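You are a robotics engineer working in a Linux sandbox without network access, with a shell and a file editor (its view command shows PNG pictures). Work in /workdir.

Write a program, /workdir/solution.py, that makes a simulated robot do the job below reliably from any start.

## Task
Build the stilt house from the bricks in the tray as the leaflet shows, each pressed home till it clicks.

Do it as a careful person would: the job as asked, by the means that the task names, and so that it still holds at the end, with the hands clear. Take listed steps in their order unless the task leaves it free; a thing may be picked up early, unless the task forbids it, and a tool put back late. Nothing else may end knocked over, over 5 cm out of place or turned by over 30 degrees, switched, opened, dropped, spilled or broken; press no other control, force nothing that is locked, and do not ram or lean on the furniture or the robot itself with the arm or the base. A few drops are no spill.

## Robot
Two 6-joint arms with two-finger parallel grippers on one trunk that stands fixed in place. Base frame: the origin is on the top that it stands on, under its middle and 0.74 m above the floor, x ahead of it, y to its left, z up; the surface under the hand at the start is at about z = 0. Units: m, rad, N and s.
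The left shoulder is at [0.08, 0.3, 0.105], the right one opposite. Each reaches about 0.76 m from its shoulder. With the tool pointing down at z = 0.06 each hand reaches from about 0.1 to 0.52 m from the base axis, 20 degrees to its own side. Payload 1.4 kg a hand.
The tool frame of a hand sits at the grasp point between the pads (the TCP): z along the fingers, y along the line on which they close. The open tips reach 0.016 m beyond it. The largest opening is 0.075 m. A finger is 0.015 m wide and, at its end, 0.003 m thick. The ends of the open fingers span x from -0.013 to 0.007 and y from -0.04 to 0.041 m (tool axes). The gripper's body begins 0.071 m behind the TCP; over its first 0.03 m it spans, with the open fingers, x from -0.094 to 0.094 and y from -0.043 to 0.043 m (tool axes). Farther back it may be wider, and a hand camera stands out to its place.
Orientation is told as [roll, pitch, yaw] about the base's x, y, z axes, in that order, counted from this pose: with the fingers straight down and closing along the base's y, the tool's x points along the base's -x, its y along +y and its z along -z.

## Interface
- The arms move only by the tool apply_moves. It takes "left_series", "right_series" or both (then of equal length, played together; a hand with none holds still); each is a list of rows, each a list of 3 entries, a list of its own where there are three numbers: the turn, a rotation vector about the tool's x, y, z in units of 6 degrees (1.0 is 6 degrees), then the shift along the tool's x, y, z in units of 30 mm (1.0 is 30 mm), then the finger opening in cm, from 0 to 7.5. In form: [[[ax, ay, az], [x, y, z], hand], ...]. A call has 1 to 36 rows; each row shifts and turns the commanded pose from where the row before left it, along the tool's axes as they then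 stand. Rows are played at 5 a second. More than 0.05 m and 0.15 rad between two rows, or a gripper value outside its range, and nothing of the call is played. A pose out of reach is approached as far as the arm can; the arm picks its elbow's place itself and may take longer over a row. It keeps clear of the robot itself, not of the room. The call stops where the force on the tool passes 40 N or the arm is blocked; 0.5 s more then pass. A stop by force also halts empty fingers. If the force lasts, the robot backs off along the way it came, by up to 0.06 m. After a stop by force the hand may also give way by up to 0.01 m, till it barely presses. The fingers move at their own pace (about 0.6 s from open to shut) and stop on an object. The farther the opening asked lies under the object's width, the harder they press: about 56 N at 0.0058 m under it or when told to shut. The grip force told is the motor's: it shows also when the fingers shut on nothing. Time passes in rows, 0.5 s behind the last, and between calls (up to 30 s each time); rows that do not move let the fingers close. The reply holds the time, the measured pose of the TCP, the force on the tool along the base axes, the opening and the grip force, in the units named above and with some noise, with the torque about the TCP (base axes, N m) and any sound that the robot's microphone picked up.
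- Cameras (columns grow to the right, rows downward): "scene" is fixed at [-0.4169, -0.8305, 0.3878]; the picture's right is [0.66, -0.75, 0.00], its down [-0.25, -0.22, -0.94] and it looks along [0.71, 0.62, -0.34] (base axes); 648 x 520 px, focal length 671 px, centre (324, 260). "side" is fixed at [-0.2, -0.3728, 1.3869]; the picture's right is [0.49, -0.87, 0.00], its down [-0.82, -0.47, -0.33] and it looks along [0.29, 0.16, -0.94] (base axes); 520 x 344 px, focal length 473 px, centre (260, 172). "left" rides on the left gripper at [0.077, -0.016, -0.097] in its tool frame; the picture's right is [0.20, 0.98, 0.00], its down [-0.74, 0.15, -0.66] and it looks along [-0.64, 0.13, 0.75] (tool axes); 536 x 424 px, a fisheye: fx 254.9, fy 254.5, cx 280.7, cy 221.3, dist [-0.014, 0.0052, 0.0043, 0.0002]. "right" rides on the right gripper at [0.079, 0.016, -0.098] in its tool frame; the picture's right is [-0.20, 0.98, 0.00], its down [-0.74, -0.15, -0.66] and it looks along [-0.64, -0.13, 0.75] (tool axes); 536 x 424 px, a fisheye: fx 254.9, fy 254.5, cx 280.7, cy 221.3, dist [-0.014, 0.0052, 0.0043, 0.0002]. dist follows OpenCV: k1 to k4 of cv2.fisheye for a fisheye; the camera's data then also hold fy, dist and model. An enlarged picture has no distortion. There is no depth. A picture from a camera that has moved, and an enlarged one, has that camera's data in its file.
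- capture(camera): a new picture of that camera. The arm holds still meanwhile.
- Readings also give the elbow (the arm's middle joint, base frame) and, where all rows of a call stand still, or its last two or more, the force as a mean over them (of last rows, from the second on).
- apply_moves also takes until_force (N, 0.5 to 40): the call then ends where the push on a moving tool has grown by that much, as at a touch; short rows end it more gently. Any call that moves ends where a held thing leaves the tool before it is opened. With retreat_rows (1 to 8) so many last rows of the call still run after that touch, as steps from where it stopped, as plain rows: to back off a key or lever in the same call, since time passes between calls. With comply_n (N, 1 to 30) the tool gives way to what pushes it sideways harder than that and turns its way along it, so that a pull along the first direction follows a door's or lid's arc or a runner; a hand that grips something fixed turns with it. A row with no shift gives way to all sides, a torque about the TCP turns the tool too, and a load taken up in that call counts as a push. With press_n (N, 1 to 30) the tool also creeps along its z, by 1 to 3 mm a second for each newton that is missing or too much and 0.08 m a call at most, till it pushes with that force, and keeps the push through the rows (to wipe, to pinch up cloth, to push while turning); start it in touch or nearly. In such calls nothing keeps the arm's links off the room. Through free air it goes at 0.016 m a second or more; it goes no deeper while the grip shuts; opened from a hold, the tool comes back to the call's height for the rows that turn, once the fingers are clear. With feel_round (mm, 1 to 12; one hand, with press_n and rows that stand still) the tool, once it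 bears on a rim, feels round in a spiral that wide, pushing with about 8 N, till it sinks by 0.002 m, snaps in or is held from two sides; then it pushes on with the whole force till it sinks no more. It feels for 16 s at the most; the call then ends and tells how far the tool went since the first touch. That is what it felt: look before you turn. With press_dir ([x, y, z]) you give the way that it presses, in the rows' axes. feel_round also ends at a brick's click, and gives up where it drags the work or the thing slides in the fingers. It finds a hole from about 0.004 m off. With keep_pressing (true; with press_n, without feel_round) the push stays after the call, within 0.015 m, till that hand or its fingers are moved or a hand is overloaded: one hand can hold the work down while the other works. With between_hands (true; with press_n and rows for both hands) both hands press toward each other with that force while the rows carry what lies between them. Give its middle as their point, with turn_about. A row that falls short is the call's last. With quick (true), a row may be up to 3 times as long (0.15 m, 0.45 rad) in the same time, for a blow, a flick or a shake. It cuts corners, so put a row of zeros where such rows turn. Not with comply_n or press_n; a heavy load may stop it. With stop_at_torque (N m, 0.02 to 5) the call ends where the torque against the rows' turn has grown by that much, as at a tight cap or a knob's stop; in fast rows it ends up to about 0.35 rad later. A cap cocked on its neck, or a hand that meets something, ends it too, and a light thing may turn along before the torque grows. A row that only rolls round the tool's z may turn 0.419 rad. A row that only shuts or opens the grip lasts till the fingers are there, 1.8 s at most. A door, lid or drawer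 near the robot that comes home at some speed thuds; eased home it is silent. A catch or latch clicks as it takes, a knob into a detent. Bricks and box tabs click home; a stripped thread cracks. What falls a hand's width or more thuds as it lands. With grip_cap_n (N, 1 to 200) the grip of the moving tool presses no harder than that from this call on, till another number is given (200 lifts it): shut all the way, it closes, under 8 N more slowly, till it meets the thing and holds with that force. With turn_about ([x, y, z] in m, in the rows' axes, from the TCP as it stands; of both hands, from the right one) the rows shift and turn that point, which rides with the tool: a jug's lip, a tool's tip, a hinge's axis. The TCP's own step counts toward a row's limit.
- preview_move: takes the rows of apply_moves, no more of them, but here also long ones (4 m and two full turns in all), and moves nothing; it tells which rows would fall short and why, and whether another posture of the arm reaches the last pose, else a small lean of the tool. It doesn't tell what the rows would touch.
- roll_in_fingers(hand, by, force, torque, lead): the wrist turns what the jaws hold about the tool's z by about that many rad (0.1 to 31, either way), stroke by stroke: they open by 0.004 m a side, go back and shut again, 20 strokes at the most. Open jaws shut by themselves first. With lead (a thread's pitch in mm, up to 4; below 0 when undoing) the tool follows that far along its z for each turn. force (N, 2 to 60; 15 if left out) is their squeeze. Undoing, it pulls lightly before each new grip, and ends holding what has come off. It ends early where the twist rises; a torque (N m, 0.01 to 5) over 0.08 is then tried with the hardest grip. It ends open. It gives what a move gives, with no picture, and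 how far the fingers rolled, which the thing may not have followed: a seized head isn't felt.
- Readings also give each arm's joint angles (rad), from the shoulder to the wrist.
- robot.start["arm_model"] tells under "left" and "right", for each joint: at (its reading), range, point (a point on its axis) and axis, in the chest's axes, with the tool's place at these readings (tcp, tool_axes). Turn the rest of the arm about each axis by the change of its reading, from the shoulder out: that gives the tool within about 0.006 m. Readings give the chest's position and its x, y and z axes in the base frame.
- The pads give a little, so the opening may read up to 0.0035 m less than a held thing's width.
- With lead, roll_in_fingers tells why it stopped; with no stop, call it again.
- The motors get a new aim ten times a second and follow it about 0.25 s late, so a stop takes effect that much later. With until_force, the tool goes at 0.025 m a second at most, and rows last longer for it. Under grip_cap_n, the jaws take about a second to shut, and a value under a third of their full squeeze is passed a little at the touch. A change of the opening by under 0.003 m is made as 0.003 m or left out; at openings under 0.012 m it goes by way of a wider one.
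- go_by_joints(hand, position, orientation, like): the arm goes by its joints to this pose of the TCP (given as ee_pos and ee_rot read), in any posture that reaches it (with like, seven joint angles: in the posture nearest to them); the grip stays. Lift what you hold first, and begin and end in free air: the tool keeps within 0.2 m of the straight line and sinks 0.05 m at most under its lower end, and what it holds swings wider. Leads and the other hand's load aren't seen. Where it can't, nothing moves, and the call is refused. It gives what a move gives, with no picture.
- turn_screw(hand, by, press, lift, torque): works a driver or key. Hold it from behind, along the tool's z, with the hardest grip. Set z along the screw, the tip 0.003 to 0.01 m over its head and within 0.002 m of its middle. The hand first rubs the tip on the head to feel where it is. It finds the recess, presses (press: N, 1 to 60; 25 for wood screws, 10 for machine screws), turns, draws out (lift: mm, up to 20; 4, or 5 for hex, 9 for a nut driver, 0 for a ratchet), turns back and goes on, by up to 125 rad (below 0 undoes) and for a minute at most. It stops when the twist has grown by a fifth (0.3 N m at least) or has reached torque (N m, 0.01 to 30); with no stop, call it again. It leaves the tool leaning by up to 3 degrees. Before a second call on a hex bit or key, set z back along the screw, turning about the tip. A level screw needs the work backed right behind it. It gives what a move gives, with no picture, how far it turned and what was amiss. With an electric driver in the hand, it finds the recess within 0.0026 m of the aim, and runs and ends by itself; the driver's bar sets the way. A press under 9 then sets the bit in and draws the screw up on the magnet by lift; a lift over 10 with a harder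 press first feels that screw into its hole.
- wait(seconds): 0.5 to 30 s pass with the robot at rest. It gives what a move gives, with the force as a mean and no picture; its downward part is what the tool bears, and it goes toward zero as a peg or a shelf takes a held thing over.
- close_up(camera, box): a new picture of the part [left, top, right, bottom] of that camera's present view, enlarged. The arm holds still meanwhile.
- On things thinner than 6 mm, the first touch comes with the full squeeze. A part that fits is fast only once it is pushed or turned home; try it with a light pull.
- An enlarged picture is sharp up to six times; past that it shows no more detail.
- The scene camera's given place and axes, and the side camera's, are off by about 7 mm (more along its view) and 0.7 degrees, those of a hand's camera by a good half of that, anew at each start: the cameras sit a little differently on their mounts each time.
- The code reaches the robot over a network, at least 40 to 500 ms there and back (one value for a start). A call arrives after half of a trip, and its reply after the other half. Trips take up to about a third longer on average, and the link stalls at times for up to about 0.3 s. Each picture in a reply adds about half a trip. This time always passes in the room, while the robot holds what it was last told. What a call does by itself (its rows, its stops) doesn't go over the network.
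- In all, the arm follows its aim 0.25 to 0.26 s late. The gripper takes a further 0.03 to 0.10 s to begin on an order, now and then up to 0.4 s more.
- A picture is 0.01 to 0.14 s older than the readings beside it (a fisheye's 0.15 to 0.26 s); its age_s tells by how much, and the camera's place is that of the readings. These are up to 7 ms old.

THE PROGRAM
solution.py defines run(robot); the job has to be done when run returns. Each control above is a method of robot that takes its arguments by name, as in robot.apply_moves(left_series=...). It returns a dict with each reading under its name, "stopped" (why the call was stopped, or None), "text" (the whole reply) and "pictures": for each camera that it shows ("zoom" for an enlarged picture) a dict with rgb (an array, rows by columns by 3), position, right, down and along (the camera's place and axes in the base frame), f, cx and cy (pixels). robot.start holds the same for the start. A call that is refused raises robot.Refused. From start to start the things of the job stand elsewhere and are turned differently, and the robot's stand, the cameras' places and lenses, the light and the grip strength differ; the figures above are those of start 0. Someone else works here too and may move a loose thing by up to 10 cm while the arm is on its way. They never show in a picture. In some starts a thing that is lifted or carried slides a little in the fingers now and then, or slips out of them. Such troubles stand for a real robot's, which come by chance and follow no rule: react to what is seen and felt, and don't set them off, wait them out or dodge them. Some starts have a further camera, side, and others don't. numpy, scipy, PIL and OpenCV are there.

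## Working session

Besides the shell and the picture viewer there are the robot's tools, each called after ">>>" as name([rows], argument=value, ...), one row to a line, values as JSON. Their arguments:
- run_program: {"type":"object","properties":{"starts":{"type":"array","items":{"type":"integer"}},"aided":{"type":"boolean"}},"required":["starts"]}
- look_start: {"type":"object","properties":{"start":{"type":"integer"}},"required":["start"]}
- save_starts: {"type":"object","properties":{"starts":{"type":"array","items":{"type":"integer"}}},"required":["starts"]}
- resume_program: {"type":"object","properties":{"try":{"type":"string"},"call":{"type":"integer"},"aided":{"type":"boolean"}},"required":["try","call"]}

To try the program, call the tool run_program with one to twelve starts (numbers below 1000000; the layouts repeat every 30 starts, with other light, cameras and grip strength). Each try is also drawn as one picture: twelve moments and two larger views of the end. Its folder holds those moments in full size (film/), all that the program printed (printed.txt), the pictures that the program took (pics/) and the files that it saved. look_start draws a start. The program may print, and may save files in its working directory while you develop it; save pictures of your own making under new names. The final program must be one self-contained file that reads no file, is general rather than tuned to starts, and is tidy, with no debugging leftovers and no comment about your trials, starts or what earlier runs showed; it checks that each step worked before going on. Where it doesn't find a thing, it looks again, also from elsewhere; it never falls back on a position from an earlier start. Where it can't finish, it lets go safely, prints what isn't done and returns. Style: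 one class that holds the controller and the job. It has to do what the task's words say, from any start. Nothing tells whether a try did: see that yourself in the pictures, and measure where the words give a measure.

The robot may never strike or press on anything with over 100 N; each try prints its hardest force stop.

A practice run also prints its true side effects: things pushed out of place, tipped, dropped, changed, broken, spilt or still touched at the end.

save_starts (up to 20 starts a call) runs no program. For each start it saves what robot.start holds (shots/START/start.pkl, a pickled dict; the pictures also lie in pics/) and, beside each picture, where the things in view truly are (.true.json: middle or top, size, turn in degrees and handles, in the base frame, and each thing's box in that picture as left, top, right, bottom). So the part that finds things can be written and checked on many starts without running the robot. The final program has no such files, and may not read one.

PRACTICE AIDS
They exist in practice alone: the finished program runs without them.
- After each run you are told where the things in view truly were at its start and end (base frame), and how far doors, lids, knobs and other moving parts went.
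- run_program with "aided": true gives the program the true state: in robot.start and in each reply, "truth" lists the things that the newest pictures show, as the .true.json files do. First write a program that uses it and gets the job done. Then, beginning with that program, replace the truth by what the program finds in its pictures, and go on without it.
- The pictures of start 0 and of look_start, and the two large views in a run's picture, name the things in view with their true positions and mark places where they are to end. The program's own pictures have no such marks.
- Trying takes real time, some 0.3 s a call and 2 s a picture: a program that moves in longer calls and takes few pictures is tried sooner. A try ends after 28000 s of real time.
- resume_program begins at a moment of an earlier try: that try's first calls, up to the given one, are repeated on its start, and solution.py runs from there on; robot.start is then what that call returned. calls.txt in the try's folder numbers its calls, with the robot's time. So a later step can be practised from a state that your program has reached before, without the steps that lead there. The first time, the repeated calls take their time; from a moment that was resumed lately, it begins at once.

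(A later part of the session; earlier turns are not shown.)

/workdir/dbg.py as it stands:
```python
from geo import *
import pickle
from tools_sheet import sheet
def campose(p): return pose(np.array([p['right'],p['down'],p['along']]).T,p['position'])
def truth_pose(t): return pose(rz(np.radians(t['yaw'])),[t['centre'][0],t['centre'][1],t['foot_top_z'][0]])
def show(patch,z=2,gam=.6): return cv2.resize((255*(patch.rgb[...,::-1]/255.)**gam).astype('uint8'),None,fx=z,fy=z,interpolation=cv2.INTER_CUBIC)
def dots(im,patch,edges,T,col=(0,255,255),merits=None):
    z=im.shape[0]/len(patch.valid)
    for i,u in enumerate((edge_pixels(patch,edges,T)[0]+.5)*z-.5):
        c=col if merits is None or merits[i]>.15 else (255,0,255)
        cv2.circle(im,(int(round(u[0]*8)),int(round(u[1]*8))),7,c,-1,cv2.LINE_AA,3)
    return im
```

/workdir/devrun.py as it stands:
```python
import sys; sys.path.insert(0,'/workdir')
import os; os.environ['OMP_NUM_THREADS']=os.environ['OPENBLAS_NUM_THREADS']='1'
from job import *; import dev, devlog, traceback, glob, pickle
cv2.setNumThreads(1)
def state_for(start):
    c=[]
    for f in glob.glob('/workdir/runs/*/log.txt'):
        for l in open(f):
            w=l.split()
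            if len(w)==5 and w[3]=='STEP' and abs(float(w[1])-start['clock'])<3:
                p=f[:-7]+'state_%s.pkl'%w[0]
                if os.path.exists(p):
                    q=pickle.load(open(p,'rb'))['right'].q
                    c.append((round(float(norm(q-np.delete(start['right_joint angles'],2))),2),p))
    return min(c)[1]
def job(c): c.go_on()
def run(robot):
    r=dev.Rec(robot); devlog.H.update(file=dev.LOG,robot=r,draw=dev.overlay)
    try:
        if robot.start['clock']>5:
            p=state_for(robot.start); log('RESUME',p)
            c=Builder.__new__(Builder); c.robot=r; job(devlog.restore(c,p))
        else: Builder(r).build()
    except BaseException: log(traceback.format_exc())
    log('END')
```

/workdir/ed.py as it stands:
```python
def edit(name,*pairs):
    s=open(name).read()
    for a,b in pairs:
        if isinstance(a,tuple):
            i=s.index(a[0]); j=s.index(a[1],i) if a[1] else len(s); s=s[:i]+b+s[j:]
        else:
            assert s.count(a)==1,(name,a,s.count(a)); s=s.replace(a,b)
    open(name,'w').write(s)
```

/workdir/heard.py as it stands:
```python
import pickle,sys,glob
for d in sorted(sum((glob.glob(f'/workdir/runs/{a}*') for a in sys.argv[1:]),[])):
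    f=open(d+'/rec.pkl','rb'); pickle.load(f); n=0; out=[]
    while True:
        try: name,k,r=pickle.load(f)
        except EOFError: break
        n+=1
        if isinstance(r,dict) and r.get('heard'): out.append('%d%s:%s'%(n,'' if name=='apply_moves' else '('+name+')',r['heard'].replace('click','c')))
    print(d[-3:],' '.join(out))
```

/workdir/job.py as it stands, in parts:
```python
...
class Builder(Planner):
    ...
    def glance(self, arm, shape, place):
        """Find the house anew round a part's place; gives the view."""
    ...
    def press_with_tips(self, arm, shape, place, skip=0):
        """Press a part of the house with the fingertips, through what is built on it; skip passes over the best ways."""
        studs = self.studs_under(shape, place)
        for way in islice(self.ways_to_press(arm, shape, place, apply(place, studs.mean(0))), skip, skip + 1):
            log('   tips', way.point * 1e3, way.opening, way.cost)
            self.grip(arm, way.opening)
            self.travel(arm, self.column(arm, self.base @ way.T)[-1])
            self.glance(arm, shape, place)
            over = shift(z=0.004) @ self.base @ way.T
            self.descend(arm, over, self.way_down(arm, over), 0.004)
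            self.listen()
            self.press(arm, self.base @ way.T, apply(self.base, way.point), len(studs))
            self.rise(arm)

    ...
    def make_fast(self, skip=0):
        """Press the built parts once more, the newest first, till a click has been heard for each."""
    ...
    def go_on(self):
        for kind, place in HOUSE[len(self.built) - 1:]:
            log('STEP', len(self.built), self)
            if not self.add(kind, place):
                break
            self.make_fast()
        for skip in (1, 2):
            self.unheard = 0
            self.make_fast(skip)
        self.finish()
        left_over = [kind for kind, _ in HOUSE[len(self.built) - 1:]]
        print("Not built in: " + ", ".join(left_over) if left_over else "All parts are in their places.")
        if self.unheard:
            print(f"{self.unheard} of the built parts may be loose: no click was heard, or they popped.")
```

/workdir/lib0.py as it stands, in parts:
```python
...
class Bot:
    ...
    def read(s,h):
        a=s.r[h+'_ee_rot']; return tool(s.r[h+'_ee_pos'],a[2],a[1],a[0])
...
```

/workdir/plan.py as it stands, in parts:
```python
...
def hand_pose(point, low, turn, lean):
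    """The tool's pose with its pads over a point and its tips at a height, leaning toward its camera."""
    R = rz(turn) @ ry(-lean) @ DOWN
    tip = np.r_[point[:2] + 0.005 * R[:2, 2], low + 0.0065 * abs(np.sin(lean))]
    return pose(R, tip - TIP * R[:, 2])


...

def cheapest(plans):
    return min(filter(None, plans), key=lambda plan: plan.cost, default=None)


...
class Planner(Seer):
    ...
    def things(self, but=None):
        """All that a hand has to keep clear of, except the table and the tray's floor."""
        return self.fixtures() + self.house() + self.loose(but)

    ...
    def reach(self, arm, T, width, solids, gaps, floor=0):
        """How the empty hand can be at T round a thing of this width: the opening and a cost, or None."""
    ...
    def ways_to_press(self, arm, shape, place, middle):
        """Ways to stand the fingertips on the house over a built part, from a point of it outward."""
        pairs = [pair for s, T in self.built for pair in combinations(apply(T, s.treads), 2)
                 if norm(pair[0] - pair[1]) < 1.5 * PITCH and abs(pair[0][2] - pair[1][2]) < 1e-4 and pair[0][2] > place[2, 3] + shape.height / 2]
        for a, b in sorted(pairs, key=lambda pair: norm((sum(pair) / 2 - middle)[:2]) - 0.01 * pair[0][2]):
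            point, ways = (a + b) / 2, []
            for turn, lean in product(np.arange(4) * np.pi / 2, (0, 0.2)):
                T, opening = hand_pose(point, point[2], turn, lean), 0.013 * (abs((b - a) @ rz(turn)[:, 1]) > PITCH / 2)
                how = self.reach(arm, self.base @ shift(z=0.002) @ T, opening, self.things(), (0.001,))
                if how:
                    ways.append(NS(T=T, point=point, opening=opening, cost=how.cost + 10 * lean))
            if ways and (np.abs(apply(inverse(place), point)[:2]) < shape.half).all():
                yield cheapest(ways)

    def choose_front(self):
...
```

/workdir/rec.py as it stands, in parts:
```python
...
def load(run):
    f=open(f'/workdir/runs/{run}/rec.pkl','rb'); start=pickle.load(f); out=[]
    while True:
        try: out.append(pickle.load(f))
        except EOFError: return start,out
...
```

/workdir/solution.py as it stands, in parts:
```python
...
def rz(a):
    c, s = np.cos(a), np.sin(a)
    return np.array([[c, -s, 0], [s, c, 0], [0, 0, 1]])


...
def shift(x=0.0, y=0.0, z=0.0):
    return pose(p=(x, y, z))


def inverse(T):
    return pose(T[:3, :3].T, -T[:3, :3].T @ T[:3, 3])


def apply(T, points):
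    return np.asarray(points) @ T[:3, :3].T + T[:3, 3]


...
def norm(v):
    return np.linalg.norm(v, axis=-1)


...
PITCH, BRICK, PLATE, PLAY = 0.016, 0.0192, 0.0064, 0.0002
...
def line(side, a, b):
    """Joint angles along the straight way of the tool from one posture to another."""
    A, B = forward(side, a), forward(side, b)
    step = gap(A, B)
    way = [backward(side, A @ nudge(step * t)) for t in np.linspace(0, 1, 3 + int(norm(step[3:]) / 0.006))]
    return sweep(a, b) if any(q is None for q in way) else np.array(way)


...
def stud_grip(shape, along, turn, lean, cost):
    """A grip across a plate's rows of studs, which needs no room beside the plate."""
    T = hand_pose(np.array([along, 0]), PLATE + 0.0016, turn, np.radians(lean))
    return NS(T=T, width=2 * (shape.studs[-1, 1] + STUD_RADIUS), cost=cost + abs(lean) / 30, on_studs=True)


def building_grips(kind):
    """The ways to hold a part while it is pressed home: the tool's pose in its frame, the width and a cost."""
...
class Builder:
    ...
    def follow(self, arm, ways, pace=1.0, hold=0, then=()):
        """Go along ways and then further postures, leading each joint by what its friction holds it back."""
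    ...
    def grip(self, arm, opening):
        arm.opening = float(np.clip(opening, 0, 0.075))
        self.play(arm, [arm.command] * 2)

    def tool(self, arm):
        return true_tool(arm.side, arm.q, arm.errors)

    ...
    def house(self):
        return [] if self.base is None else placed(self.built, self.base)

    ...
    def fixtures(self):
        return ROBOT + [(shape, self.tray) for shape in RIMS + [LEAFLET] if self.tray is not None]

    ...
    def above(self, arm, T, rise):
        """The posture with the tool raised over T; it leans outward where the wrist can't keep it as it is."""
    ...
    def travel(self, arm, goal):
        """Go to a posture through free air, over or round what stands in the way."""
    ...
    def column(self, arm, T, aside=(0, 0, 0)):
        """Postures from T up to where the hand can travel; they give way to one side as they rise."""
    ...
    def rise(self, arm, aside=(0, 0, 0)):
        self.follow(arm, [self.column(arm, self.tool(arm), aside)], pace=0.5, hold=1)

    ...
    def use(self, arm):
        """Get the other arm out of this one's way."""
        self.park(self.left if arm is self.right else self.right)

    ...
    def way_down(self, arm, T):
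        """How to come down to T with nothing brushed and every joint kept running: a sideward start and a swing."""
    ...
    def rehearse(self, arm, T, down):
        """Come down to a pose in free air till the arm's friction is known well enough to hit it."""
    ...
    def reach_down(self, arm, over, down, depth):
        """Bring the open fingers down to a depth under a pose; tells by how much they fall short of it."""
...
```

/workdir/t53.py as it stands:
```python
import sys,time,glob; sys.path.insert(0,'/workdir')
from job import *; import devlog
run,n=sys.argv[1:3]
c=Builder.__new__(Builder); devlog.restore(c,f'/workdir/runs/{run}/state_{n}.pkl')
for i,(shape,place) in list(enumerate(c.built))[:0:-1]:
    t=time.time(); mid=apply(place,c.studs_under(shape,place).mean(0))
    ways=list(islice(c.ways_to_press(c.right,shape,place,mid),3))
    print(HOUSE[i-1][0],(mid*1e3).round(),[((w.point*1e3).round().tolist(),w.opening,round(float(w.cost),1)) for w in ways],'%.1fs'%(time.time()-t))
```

```bash
cd /workdir && python3 - <<'E'
from ed import edit
edit('plan.py',
 ("""        pairs = [pair for s, T in self.built for pair in combinations(apply(T, s.treads), 2)
                 if norm(pair[0] - pair[1]) < 1.5 * PITCH and abs(pair[0][2] - pair[1][2]) < 1e-4 and pair[0][2] > place[2, 3] + shape.height / 2]
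        for a, b in sorted(pairs, key=lambda pair: norm((sum(pair) / 2 - middle)[:2]) - 0.01 * pair[0][2]):
            point, ways = (a + b) / 2, []
            for turn, lean in product(np.arange(4) * np.pi / 2, (0, 0.2)):
                T, opening = hand_pose(point, point[2], turn, lean), 0.013 * (abs((b - a) @ rz(turn)[:, 1]) > PITCH / 2)
                how = self.reach(arm, self.base @ shift(z=0.002) @ T, opening, self.things(), (0.001,))
                if how:
                    ways.append(NS(T=T, point=point, opening=opening, cost=how.cost + 10 * lean))
            if ways and (np.abs(apply(inverse(place), point)[:2]) < shape.half).all():
                yield cheapest(ways)
""","""        spots = [(point, span) for point, span in footholds(self.built)
                 for x, y, z in [apply(inverse(place), point)] if z > 0.005 and (np.abs((x, y)) < shape.half).all()]
        for point, span in sorted(spots, key=lambda spot: norm((spot[0] - middle)[:2]) - 0.01 * spot[0][2]):
            ways = []
            for turn, lean in product(np.arange(4) * np.pi / 2, (0, 0.2)):
                T, opening = hand_pose(point, point[2], turn, lean), 0.013 * (abs(span @ rz(turn)[:, 1]) > PITCH / 2)
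                how = self.reach(arm, self.base @ shift(z=0.002) @ T, opening, self.things(), (0.001,))
                if how:
                    ways.append(NS(T=T, point=point, opening=opening, cost=how.cost + 10 * lean))
            if ways:
                yield cheapest(ways)
"""),
 ("""def cheapest(plans):""","""def footholds(built):
    \"\"\"The points of a house where the fingertips can stand on two or four treads, each with the span that they bridge.\"\"\"
    return [((a + b) / 2, b - a) for shape, place in built for a, b in combinations(apply(place, shape.treads), 2)
            if norm(b - a) < 1.5 * PITCH and abs(b[2] - a[2]) < 1e-4 and np.prod((b - a)[:2]) > -1e-6]


def cheapest(plans):"""))
edit('job.py',("for way in islice(self.ways_to_press(arm, shape, place, apply(place, studs.mean(0))), skip, skip + 1):",
 "for way in list(islice(self.ways_to_press(arm, shape, place, apply(place, studs.mean(0))), skip + 1))[-1:]:"))
E
python3 t53.py 031_start170 446 | cut -c1-200; sed 's/^def job(c): c.go_on()/def job(c):\n    c.clicks -= 1; c.make_fast(); log("ROUND2"); c.unheard = 0; c.make_fast(1)/' devrun.py > solution.py; grep -n -A2 "def job" solution.py
```

```text
white [ 0.  8. 32.] [([0.0, 8.0, 75.0], np.float64(0.0), 3.5), ([-16.0, 8.0, 75.0], np.float64(0.0), 3.4), ([16.0, 8.0, 75.0], np.float64(0.0), 3.5)] 0.0s
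white [ 0. 56. 32.] [([0.0, 56.0, 75.0], np.float64(0.0), 3.6), ([16.0, 56.0, 75.0], np.float64(0.013), 3.6), ([-16.0, 56.0, 75.0], np.float64(0.0), 3.5)] 0.0s
beige [32. 16. 26.] [([40.0, 16.0, 37.0], np.float64(0.013), 3.6), ([16.0, 8.0, 75.0], np.float64(0.0), 3.5), ([40.0, -0.0, 37.0], np.float64(0.013), 3.5)] 0.1s
beige [-32.  16.  26.] [([-16.0, 8.0, 75.0], np.float64(0.0), 3.4), ([-32.0, -8.0, 37.0], np.float64(0.013), 3.8), ([-16.0, -8.0, 37.0], np.float64(0.013), 3.8)] 0.1s
brown [ 32. -16.   6.] [([32.0, -16.0, 37.0], np.float64(0.013), 3.6), ([40.0, -16.0, 37.0], np.float64(0.013), 3.5), ([32.0, -24.0, 37.0], np.float64(0.0), 3.3)] 0.0s
brown [-32. -16.   6.] [([-32.0, -16.0, 37.0], np.float64(0.013), 3.6), ([-24.0, -16.0, 37.0], np.float64(0.0), 3.6), ([-32.0, -24.0, 37.0], np.float64(0.0), 3.2)] 0.0s
brown [32. 48.  6.] [([40.0, 48.0, 37.0], np.float64(0.013), 3.6)] 0.1s
brown [-32.  48.   6.] [] 0.1s
16:def job(c):
17-    c.clicks -= 1; c.make_fast(); log("ROUND2"); c.unheard = 0; c.make_fast(1)
18-def run(robot):
```

>>> resume_program(try="031_start170", call=446)

```text
start 170: the program ran to its end; ended at 1113 s after 315 calls; force stops 0; side effects: none; picture: runs/033_start170/film.png
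truly, at the start (base frame, m): green base plate middle [0.378, -0.19, 0.009], turned 90.0 degrees; brown two-by-two brick middle [0.332, -0.45, 0.016], turned -39.0 degrees; brown two-by-two brick middle [0.24, -0.335, 0.016], turned -57.0 degrees; brown two-by-two brick middle [0.303, 0.02, 0.016], turned 113.0 degrees; brown two-by-two brick middle [0.314, -0.288, 0.016], turned 92.0 degrees; beige three-by-six building plate middle [0.419, -0.449, 0.009], turned 177.0 degrees; beige three-by-six building plate middle [0.386, 0.155, 0.009], turned -89.0 degrees; white one-by-four window frame middle [0.104, 0.126, 0.021], turned 41.0 degrees; white one-by-four window frame middle [0.308, -0.362, 0.025], turned -89.0 degrees; yellow one-by-four window frame middle [0.306, 0.135, 0.025], turned -132.0 degrees; yellow one-by-four window frame middle [0.246, 0.172, 0.025], turned 87.0 degrees; red three-by-four sloped brick middle [0.382, -0.303, 0.016], turned -178.0 degrees; red three-by-four sloped brick middle [0.417, 0.043, 0.016], turned 76.0 degrees; black two-by-four building plate middle [0.253, -0.423, 0.009], turned 88.0 degrees; grey two-by-two sloped brick middle [0.393, -0.381, 0.016], turned -97.0 degrees; blue two-by-two brick middle [0.319, 0.259, 0.012], turned -10.0 degrees
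truly, at the end (base frame, m): green base plate middle [0.379, -0.19, 0.009], turned 90.0 degrees; brown two-by-two brick middle [0.411, -0.142, 0.022], turned 0.0 degrees; brown two-by-two brick middle [0.347, -0.206, 0.022], turned -90.0 degrees; brown two-by-two brick middle [0.411, -0.206, 0.022], turned 90.0 degrees; brown two-by-two brick middle [0.347, -0.142, 0.022], turned 90.0 degrees; beige three-by-six building plate middle [0.355, -0.174, 0.035], turned -90.0 degrees; beige three-by-six building plate middle [0.403, -0.174, 0.035], turned -90.0 degrees; white one-by-four window frame middle [0.379, -0.182, 0.057], turned 0.0 degrees; white one-by-four window frame middle [0.379, -0.134, 0.057], turned 0.0 degrees; yellow one-by-four window frame middle [0.307, 0.135, 0.025], turned -132.0 degrees; yellow one-by-four window frame middle [0.247, 0.172, 0.025], turned 87.0 degrees; red three-by-four sloped brick middle [0.383, -0.303, 0.016], turned -178.0 degrees; red three-by-four sloped brick middle [0.418, 0.043, 0.016], turned 76.0 degrees; black two-by-four building plate middle [0.254, -0.423, 0.009], turned 88.0 degrees; grey two-by-two sloped brick middle [0.393, -0.381, 0.016], turned -97.0 degrees; blue two-by-two brick middle [0.319, 0.259, 0.012], turned -10.0 degrees
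```

```bash
cd /workdir && python3 heard.py 033; grep -v "push" runs/033_start170/log.txt | cut -c1-120; grep "push" runs/033_start170/log.txt | grep -v None | cut -c1-140; cp final_032.py solution.py
```

```text
170 
   0    0   1 RESUME /workdir/runs/031_start170/state_446.pkl
   0    0   1    tips [ 0.   8.  74.9] 0.0 3.452482066749744
   3  639   2    glance 0.53 [-5.55  0.2   0.   -0.42]
  24  671   2    tips [ 0.  56.  74.9] 0.0 3.576116040672253
  27  674   2    glance 0.48 [5.01 0.47 1.84 0.26]
  43  698   2    tips [40.  16.  36.5] 0.013 3.564020533433923
  46  701   3    glance 0.51 [-1.73  0.24 -1.93  0.36]
  63  727   3    tips [-16.    8.   74.9] 0.0 3.4224883678725897
  66  730   3    glance 0.51 [ 1.67  0.56  2.34 -0.31]
  83  756   3    tips [ 32.  -16.   36.5] 0.013 3.5855946763523785
  86  762   4    glance 0.50 [-4.94  1.95 -2.11  0.31]
 107  794   4    tips [-32.  -16.   36.5] 0.013 3.614987463842375
 110  796   4    glance 0.51 [ 6.47 -0.45  2.27  0.01]
 131  828   4    tips [40.  48.  36.5] 0.013 3.6130986161448866
 134  834   4    glance 0.45 [ 2.8  -1.66 -1.5   0.31]
 155  866   5 FAST 1
 155  866   5 ROUND2
 155  866   5    tips [-16.    8.   74.9] 0.0 3.418886900707367
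 158  869   5    glance 0.53 [-5.97  1.99 -1.24 -0.39]
 179  901   5    tips [16.  56.  74.9] 0.013 3.646787544448918
 182  906   5    glance 0.51 [ 7.86 -1.47  0.92 -0.4 ]
 203  937   6    tips [16.   8.  74.9] 0.0 3.532804023382619
 206  942   6    glance 0.49 [-13.87   0.3   -0.24   0.55]
 223  968   6    tips [-32.   -8.   36.5] 0.013 3.8420121525258377
 226  974   6    glance 0.51 [-1.92  1.51 -1.55 -0.32]
 243 1000   7    tips [ 40.  -16.   36.5] 0.013 3.517594087753321
 246 1005   7    glance 0.54 [17.84 -1.53  2.44  0.74]
 267 1037   7    tips [-24.  -16.   36.5] 0.0 3.599580008126898
 270 1043   7    glance 0.50 [-12.87   2.04  -0.88  -0.78]
 291 1075   7    tips [40.  48.  36.5] 0.013 3.6141525240854753
 294 1081   8    glance 0.45 [ 8.72 -2.74  0.82  0.91]
 315 1113   8 FAST 1
 315 1113   8 END
```

```bash
cd /workdir && cat dev.py | head -50; python3 - <<'E'
import pickle
f=open('/workdir/runs/031_start170/rec.pkl','rb'); pickle.load(f); i=0
while True:
    try: n,k,r=pickle.load(f)
    except EOFError: break
    i+=1
    if i in (349,350,351,354): print(i,n,repr(r.get('text'))[:700],'\n')
E
ls runs | grep "02[3-6]"; for d in runs/025* runs/026*; do echo $d; grep -n "click\|pop" $d/log.txt | cut -c1-150 | head -12; done
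```

```text
"""development-only helpers: logging, recording, overlays"""
import time,pickle,os,traceback
from dbg import *
np.set_printoptions(precision=2,suppress=True,linewidth=220)
LOG=open('log.txt','w')
def log(*a): print(*a,file=LOG,flush=True)
class Rec:
    def __init__(s,robot):
        s._r=robot; s.start=robot.start; s.Refused=robot.Refused; s.n=0; s.f=open('rec.pkl','wb'); s.truth={}; s.clock=0
        pickle.dump(robot.start,s.f)
    def __getattr__(s,name):
        def f(**k):
            s.n+=1
            if s.n>1350: raise KeyboardInterrupt('too many calls')
            try: r=getattr(s._r,name)(**k)
            except s.Refused as e:
                log('REFUSED',name,e); pickle.dump((name,k,str(e)),s.f); raise
            c=dict(r)
            if 'pictures' in r: c['pictures']={a:dict(p,rgb=cv2.imencode('.png',p['rgb'])[1]) for a,p in r['pictures'].items()}
            pickle.dump((name,k,c),s.f); s.f.flush(); s.last=r; s.clock=r.get('clock',s.clock)
            return r
        return f
def overlay(name,*fits):
    ims=[cv2.resize(dots(show(f.patch,2),f.patch,f.edges,f.T,merits=f.merits),(500,500),interpolation=cv2.INTER_AREA) for f in fits if f.count]
    if ims: cv2.imwrite(name+'.jpg',np.hstack(ims))
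349 apply_moves "clock: 506.3\nleft_ee_pos: [0.1712, 0.4578, 0.1542]\nleft_ee_rot: [0.012, 0.038, 0.955]\nleft_ft_force: [1.2, 0.8, 0.1]\nleft_torque: [-0.02, 0.02, 0.01]\nleft_width: 0.0619\nleft_grasp_force: 0.1\nleft_joint angles: [-0.948, -0.093, 0.0, 1.806, 1.466, 1.583, 0.007]\nleft_elbow: [0.0571, 0.296, 0.3681]\nright_ee_pos: [0.378, -0.1831, 0.0772]\nright_ee_rot: [-0.014, -0.206, -0.016]\nright_ft_force: [0.4, -0.3, 16.2]\nright_torque: [0.07, -0.16, 0.06]\nright_width: 0.0148\nright_grasp_force: 52.8\nright_joint angles: [0.349, 0.248, 0.0, 1.717, 0.986, 1.658, 0.358]\nright_elbow: [0.1399, -0.271, 0.361]\nright joints allow a turn about the tool's z of: [1.745, -2.443]\nchest position: [-0.0, -0 

350 close_up '1.80 times; it has an f, cx and cy of its own' 

351 apply_moves "clock: 508.0\nleft_ee_pos: [0.1712, 0.4578, 0.1542]\nleft_ee_rot: [0.012, 0.038, 0.955]\nleft_ft_force: [0.4, 0.4, -0.1]\nleft_torque: [0.01, 0.02, -0.02]\nleft_width: 0.0619\nleft_grasp_force: 0.1\nleft_joint angles: [-0.948, -0.094, 0.0, 1.806, 1.466, 1.583, 0.007]\nleft_elbow: [0.0571, 0.296, 0.3681]\nright_ee_pos: [0.3775, -0.1829, 0.0765]\nright_ee_rot: [-0.018, -0.204, -0.014]\nright_ft_force: [-0.6, -0.3, 20.8]\nright_torque: [0.08, -0.33, 0.05]\nright_width: 0.0148\nright_grasp_force: 53.0\nright_joint angles: [0.351, 0.25, 0.0, 1.719, 0.988, 1.66, 0.358]\nright_elbow: [0.1399, -0.271, 0.361]\nright joints allow a turn about the tool's z of: [1.745, -2.443]\nchest position: [-0.0, - 

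354 apply_moves "clock: 511.1\nleft_ee_pos: [0.1712, 0.4577, 0.1542]\nleft_ee_rot: [0.012, 0.038, 0.955]\nleft_ft_force: [-0.3, -0.1, -0.3]\nleft_torque: [0.03, -0.03, 0.0]\nleft_width: 0.0619\nleft_grasp_force: 0.1\nleft_joint angles: [-0.948, -0.094, 0.0, 1.806, 1.466, 1.583, 0.007]\nleft_elbow: [0.0571, 0.296, 0.3681]\nright_ee_pos: [0.3759, -0.1849, 0.0751]\nright_ee_rot: [-0.017, -0.204, -0.017]\nright_ft_force: [2.0, -0.1, 22.6]\nright_torque: [0.08, 0.12, 0.06]\nright_width: 0.0148\nright_grasp_force: 52.3\nright_joint angles: [0.347, 0.244, 0.0, 1.733, 0.981, 1.66, 0.358]\nright_elbow: [0.1391, -0.271, 0.361]\nright joints allow a turn about the tool's z of: [1.745, -2.443]\nchest position: [-0.0, - 

023_start111
024_start106
025_start110
026_start106
runs/025_start110
7:diag (0, 0, 0) (-6, 6, 0) click [ 411.6 -143.2   31.2] [  0.  42. -19.] [-3.6, -2.5, 15.3]
9:diag (0, 0, 0) (-3, 3, 0) pop [ 411.4 -143.9   31.3] [  5.  30. -19.] [-2.3, -1.3, 14.5]
12:yaw (0, 0, 30) (0, 0, 0) click [ 411.1 -143.5   31.2] [  5.  31. -18.] [-3.2, -1.0, 14.1]
16:diag (0, 0, 0) (6, -6, 0) pop [ 411.4 -145.1   31.5] [  9.  21. -21.] [4.5, 2.5, 18.3]
17:diag (0, 0, 0) (-12, 12, 0) click [ 411.8 -142.8   31.4] [ -4.  50. -17.] [-5.1, -3.3, 14.3]
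runs/026_start106
3:diag (0, 0, 0) (-6, -6, 0) click [ 315.5 -281.8   87.3] [ 23.  68. 314.] [-3.7, 1.1, 27.0]
```

```bash
cd /workdir && python3 - <<'E'
s=open('devrun.py').read()
s=s.replace("def job(c): c.go_on()","""def job(c):
    arm=c.right; c.use(arm)
    def show(tag):
        r=c.robot.capture(camera='right'); t=r.get('truth'); t=t['things'] if isinstance(t,dict) else t
        log(tag,[(x['name'][:5],x['centre'][2],x['tilt']) for x in t if norm(np.array(x['centre'][:2])-c.base[:2,3])<.1])
    for i in (8,7,6,5):
        shape,place=c.built[i]
        if shape.window: grips=[g for g in building_grips('white')]
        else: grips=[stud_grip(shape,a,t,l,0) for a in (.04,-.04,.032,-.032) for t in (0,np.pi) for l in (0,14)]
        opts=[]
        for g in grips:
            others=c.fixtures()+[h for j,h in enumerate(c.house())]
            how=c.reach(arm,c.base@place@g.T,g.width+.002,others,(.003,))
            if how: opts.append((g.cost+how.cost,g,how))
        if not opts: log('none',i); continue
        _,g,how=min(opts,key=lambda o:o[0])
        c.grip(arm,how.opening); c.travel(arm,c.column(arm,c.base@place@g.T)[-1]); c.glance(arm,shape,place)
        T=c.base@place@g.T; clear=.02 if shape.window else .008
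        over=shift(z=clear)@T; down=c.way_down(arm,over); c.rehearse(arm,over,down); c.reach_down(arm,over,down,clear)
        show('before %d'%i)
        c.grip(arm,0); log('width',arm.width,g.width,c.reply.get('heard'))
        start=c.tool(arm)
        c.follow(arm,[line(arm.side,arm.q,c.above(arm,start,.025))],pace=.2,hold=2); log(c.reply.get('heard')); show('lifted %d'%i)
        c.follow(arm,[line(arm.side,arm.q,c.above(arm,start,0))],pace=.2,hold=2); log(c.reply.get('heard'))
        c.grip(arm,how.opening); c.rise(arm); show('after %d'%i)
""")
open('solution.py','w').write(s)
E
```

```text
(no output)
```

>>> resume_program(try="031_start170", call=446, aided=true)

```text
start 170: the program ran to its end; ended at 673 s after 26 calls; force stops 0; side effects: none; picture: runs/034_start170/film.png
truly, at the start (base frame, m): green base plate middle [0.378, -0.19, 0.009], turned 90.0 degrees; brown two-by-two brick middle [0.332, -0.45, 0.016], turned -39.0 degrees; brown two-by-two brick middle [0.24, -0.335, 0.016], turned -57.0 degrees; brown two-by-two brick middle [0.303, 0.02, 0.016], turned 113.0 degrees; brown two-by-two brick middle [0.314, -0.288, 0.016], turned 92.0 degrees; beige three-by-six building plate middle [0.419, -0.449, 0.009], turned 177.0 degrees; beige three-by-six building plate middle [0.386, 0.155, 0.009], turned -89.0 degrees; white one-by-four window frame middle [0.104, 0.126, 0.021], turned 41.0 degrees; white one-by-four window frame middle [0.308, -0.362, 0.025], turned -89.0 degrees; yellow one-by-four window frame middle [0.306, 0.135, 0.025], turned -132.0 degrees; yellow one-by-four window frame middle [0.246, 0.172, 0.025], turned 87.0 degrees; red three-by-four sloped brick middle [0.382, -0.303, 0.016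], turned -178.0 degrees; red three-by-four sloped brick middle [0.417, 0.043, 0.016], turned 76.0 degrees; black two-by-four building plate middle [0.253, -0.423, 0.009], turned 88.0 degrees; grey two-by-two sloped brick middle [0.393, -0.381, 0.016], turned -97.0 degrees; blue two-by-two brick middle [0.319, 0.259, 0.012], turned -10.0 degrees
truly, at the end (base frame, m): green base plate middle [0.376, -0.191, 0.009], turned 90.0 degrees; brown two-by-two brick middle [0.408, -0.143, 0.022], turned 0.0 degrees; brown two-by-two brick middle [0.344, -0.207, 0.022], turned -90.0 degrees; brown two-by-two brick middle [0.408, -0.207, 0.022], turned 90.0 degrees; brown two-by-two brick middle [0.344, -0.143, 0.022], turned 90.0 degrees; beige three-by-six building plate middle [0.352, -0.175, 0.035], turned -90.0 degrees; beige three-by-six building plate middle [0.4, -0.175, 0.035], turned -90.0 degrees; white one-by-four window frame middle [0.376, -0.183, 0.057], turned 0.0 degrees; white one-by-four window frame middle [0.376, -0.135, 0.057], turned 0.0 degrees; yellow one-by-four window frame middle [0.306, 0.135, 0.025], turned -132.0 degrees; yellow one-by-four window frame middle [0.247, 0.172, 0.025], turned 87.0 degrees; red three-by-four sloped brick middle [0.382, -0.303, 0.016], turned -178.0 degrees; red three-by-four sloped brick middle [0.417, 0.043, 0.016], turned 76.0 degrees; black two-by-four building plate middle [0.254, -0.423, 0.009], turned 88.0 degrees; grey two-by-two sloped brick middle [0.393, -0.381, 0.016], turned -97.0 degrees; blue two-by-two brick middle [0.319, 0.259, 0.012], turned -10.0 degrees
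```

```bash
cd /workdir && cp final_032.py solution.py; cut -c1-260 runs/034_start170/log.txt
```

```text
   0    0   1 RESUME /workdir/runs/031_start170/state_446.pkl
   3  640   1    glance 0.52 [-3.28  0.3  -0.2   0.11]
   4  643   1    rehearse [ 0.45 -5.2   5.09 -0.1  -0.31 -0.14]
   5  646   1    at grip [-0.56  0.26  0.9   0.09 -0.01  0.61]
   6  646   1 before 8 [('green', 0.009, 0), ('brown', 0.022, 0), ('brown', 0.022, 0), ('brown', 0.022, 0), ('beige', 0.035, 0), ('beige', 0.035, 0), ('white', 0.057, 0), ('white', 0.057, 0), ('brick', 0.006, 0)]
   7  647   1 width 0.0144 0.015600000000000001 None
   8  649   1 None
   9  649   1 lifted 8 [('green', 0.032, 0), ('brown', 0.045, 0), ('brown', 0.045, 0), ('brown', 0.045, 0), ('beige', 0.058, 1), ('beige', 0.057, 0), ('white', 0.08, 0), ('white', 0.08, 0), ('brick', 0.006, 0)]
  10  651   1 None
  13  655   1 after 8 [('green', 0.009, 0), ('brown', 0.022, 0), ('brown', 0.022, 0), ('brown', 0.022, 0), ('beige', 0.035, 0), ('beige', 0.035, 0), ('white', 0.057, 0), ('white', 0.057, 0), ('brick', 0.006, 0)]
  16  658   1    glance 0.47 [ 3.45 -1.16 -0.04 -0.48]
  17  660   1    rehearse [ 0.08  0.2  -0.52 -0.38  0.08 -0.49]
  18  664   1    at grip [-3.79 -4.1  -1.43 -0.71 -0.4  -1.35]
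  19  664   1 before 7 [('green', 0.009, 0), ('brown', 0.022, 0), ('brown', 0.022, 0), ('brown', 0.022, 0), ('brown', 0.022, 0), ('beige', 0.035, 0), ('beige', 0.035, 0), ('white', 0.057, 0), ('white', 0.057, 0)]
  20  665   1 width 0.0144 0.015600000000000001 None
  21  667   1 None
  22  667   1 lifted 7 [('green', 0.032, 1), ('brown', 0.044, 1), ('brown', 0.045, 1), ('brown', 0.045, 1), ('brown', 0.044, 1), ('beige', 0.058, 1), ('beige', 0.058, 1), ('white', 0.08, 1), ('white', 0.08, 1)]
  23  669   1 None
  26  672   2 after 7 [('green', 0.009, 0), ('brown', 0.022, 0), ('brown', 0.022, 0), ('brown', 0.022, 0), ('brown', 0.022, 0), ('beige', 0.035, 0), ('beige', 0.035, 0), ('white', 0.057, 0), ('white', 0.057, 0)]
  26  672   2 none 6
  26  672   2 none 5
  26  672   2 END
```

```bash
cd /workdir && python3 - <<'E'
from ed import edit
edit('job.py',
 ("""        for skip in (1, 2):
            self.unheard = 0
            self.make_fast(skip)
""","""        self.unheard = 0
        self.make_fast(1)
"""),
 ("""            print(f"{self.unheard} of the built parts may be loose: no click was heard, or they popped.")
""","""            print(f"Clicks not heard: {self.unheard}, though the built parts were pressed once more.")
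"""))
E
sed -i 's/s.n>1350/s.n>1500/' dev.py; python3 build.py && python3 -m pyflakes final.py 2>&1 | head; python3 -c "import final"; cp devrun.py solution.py
```

```text
final.py 1961 lines
python3.13: No module named pyflakes
```

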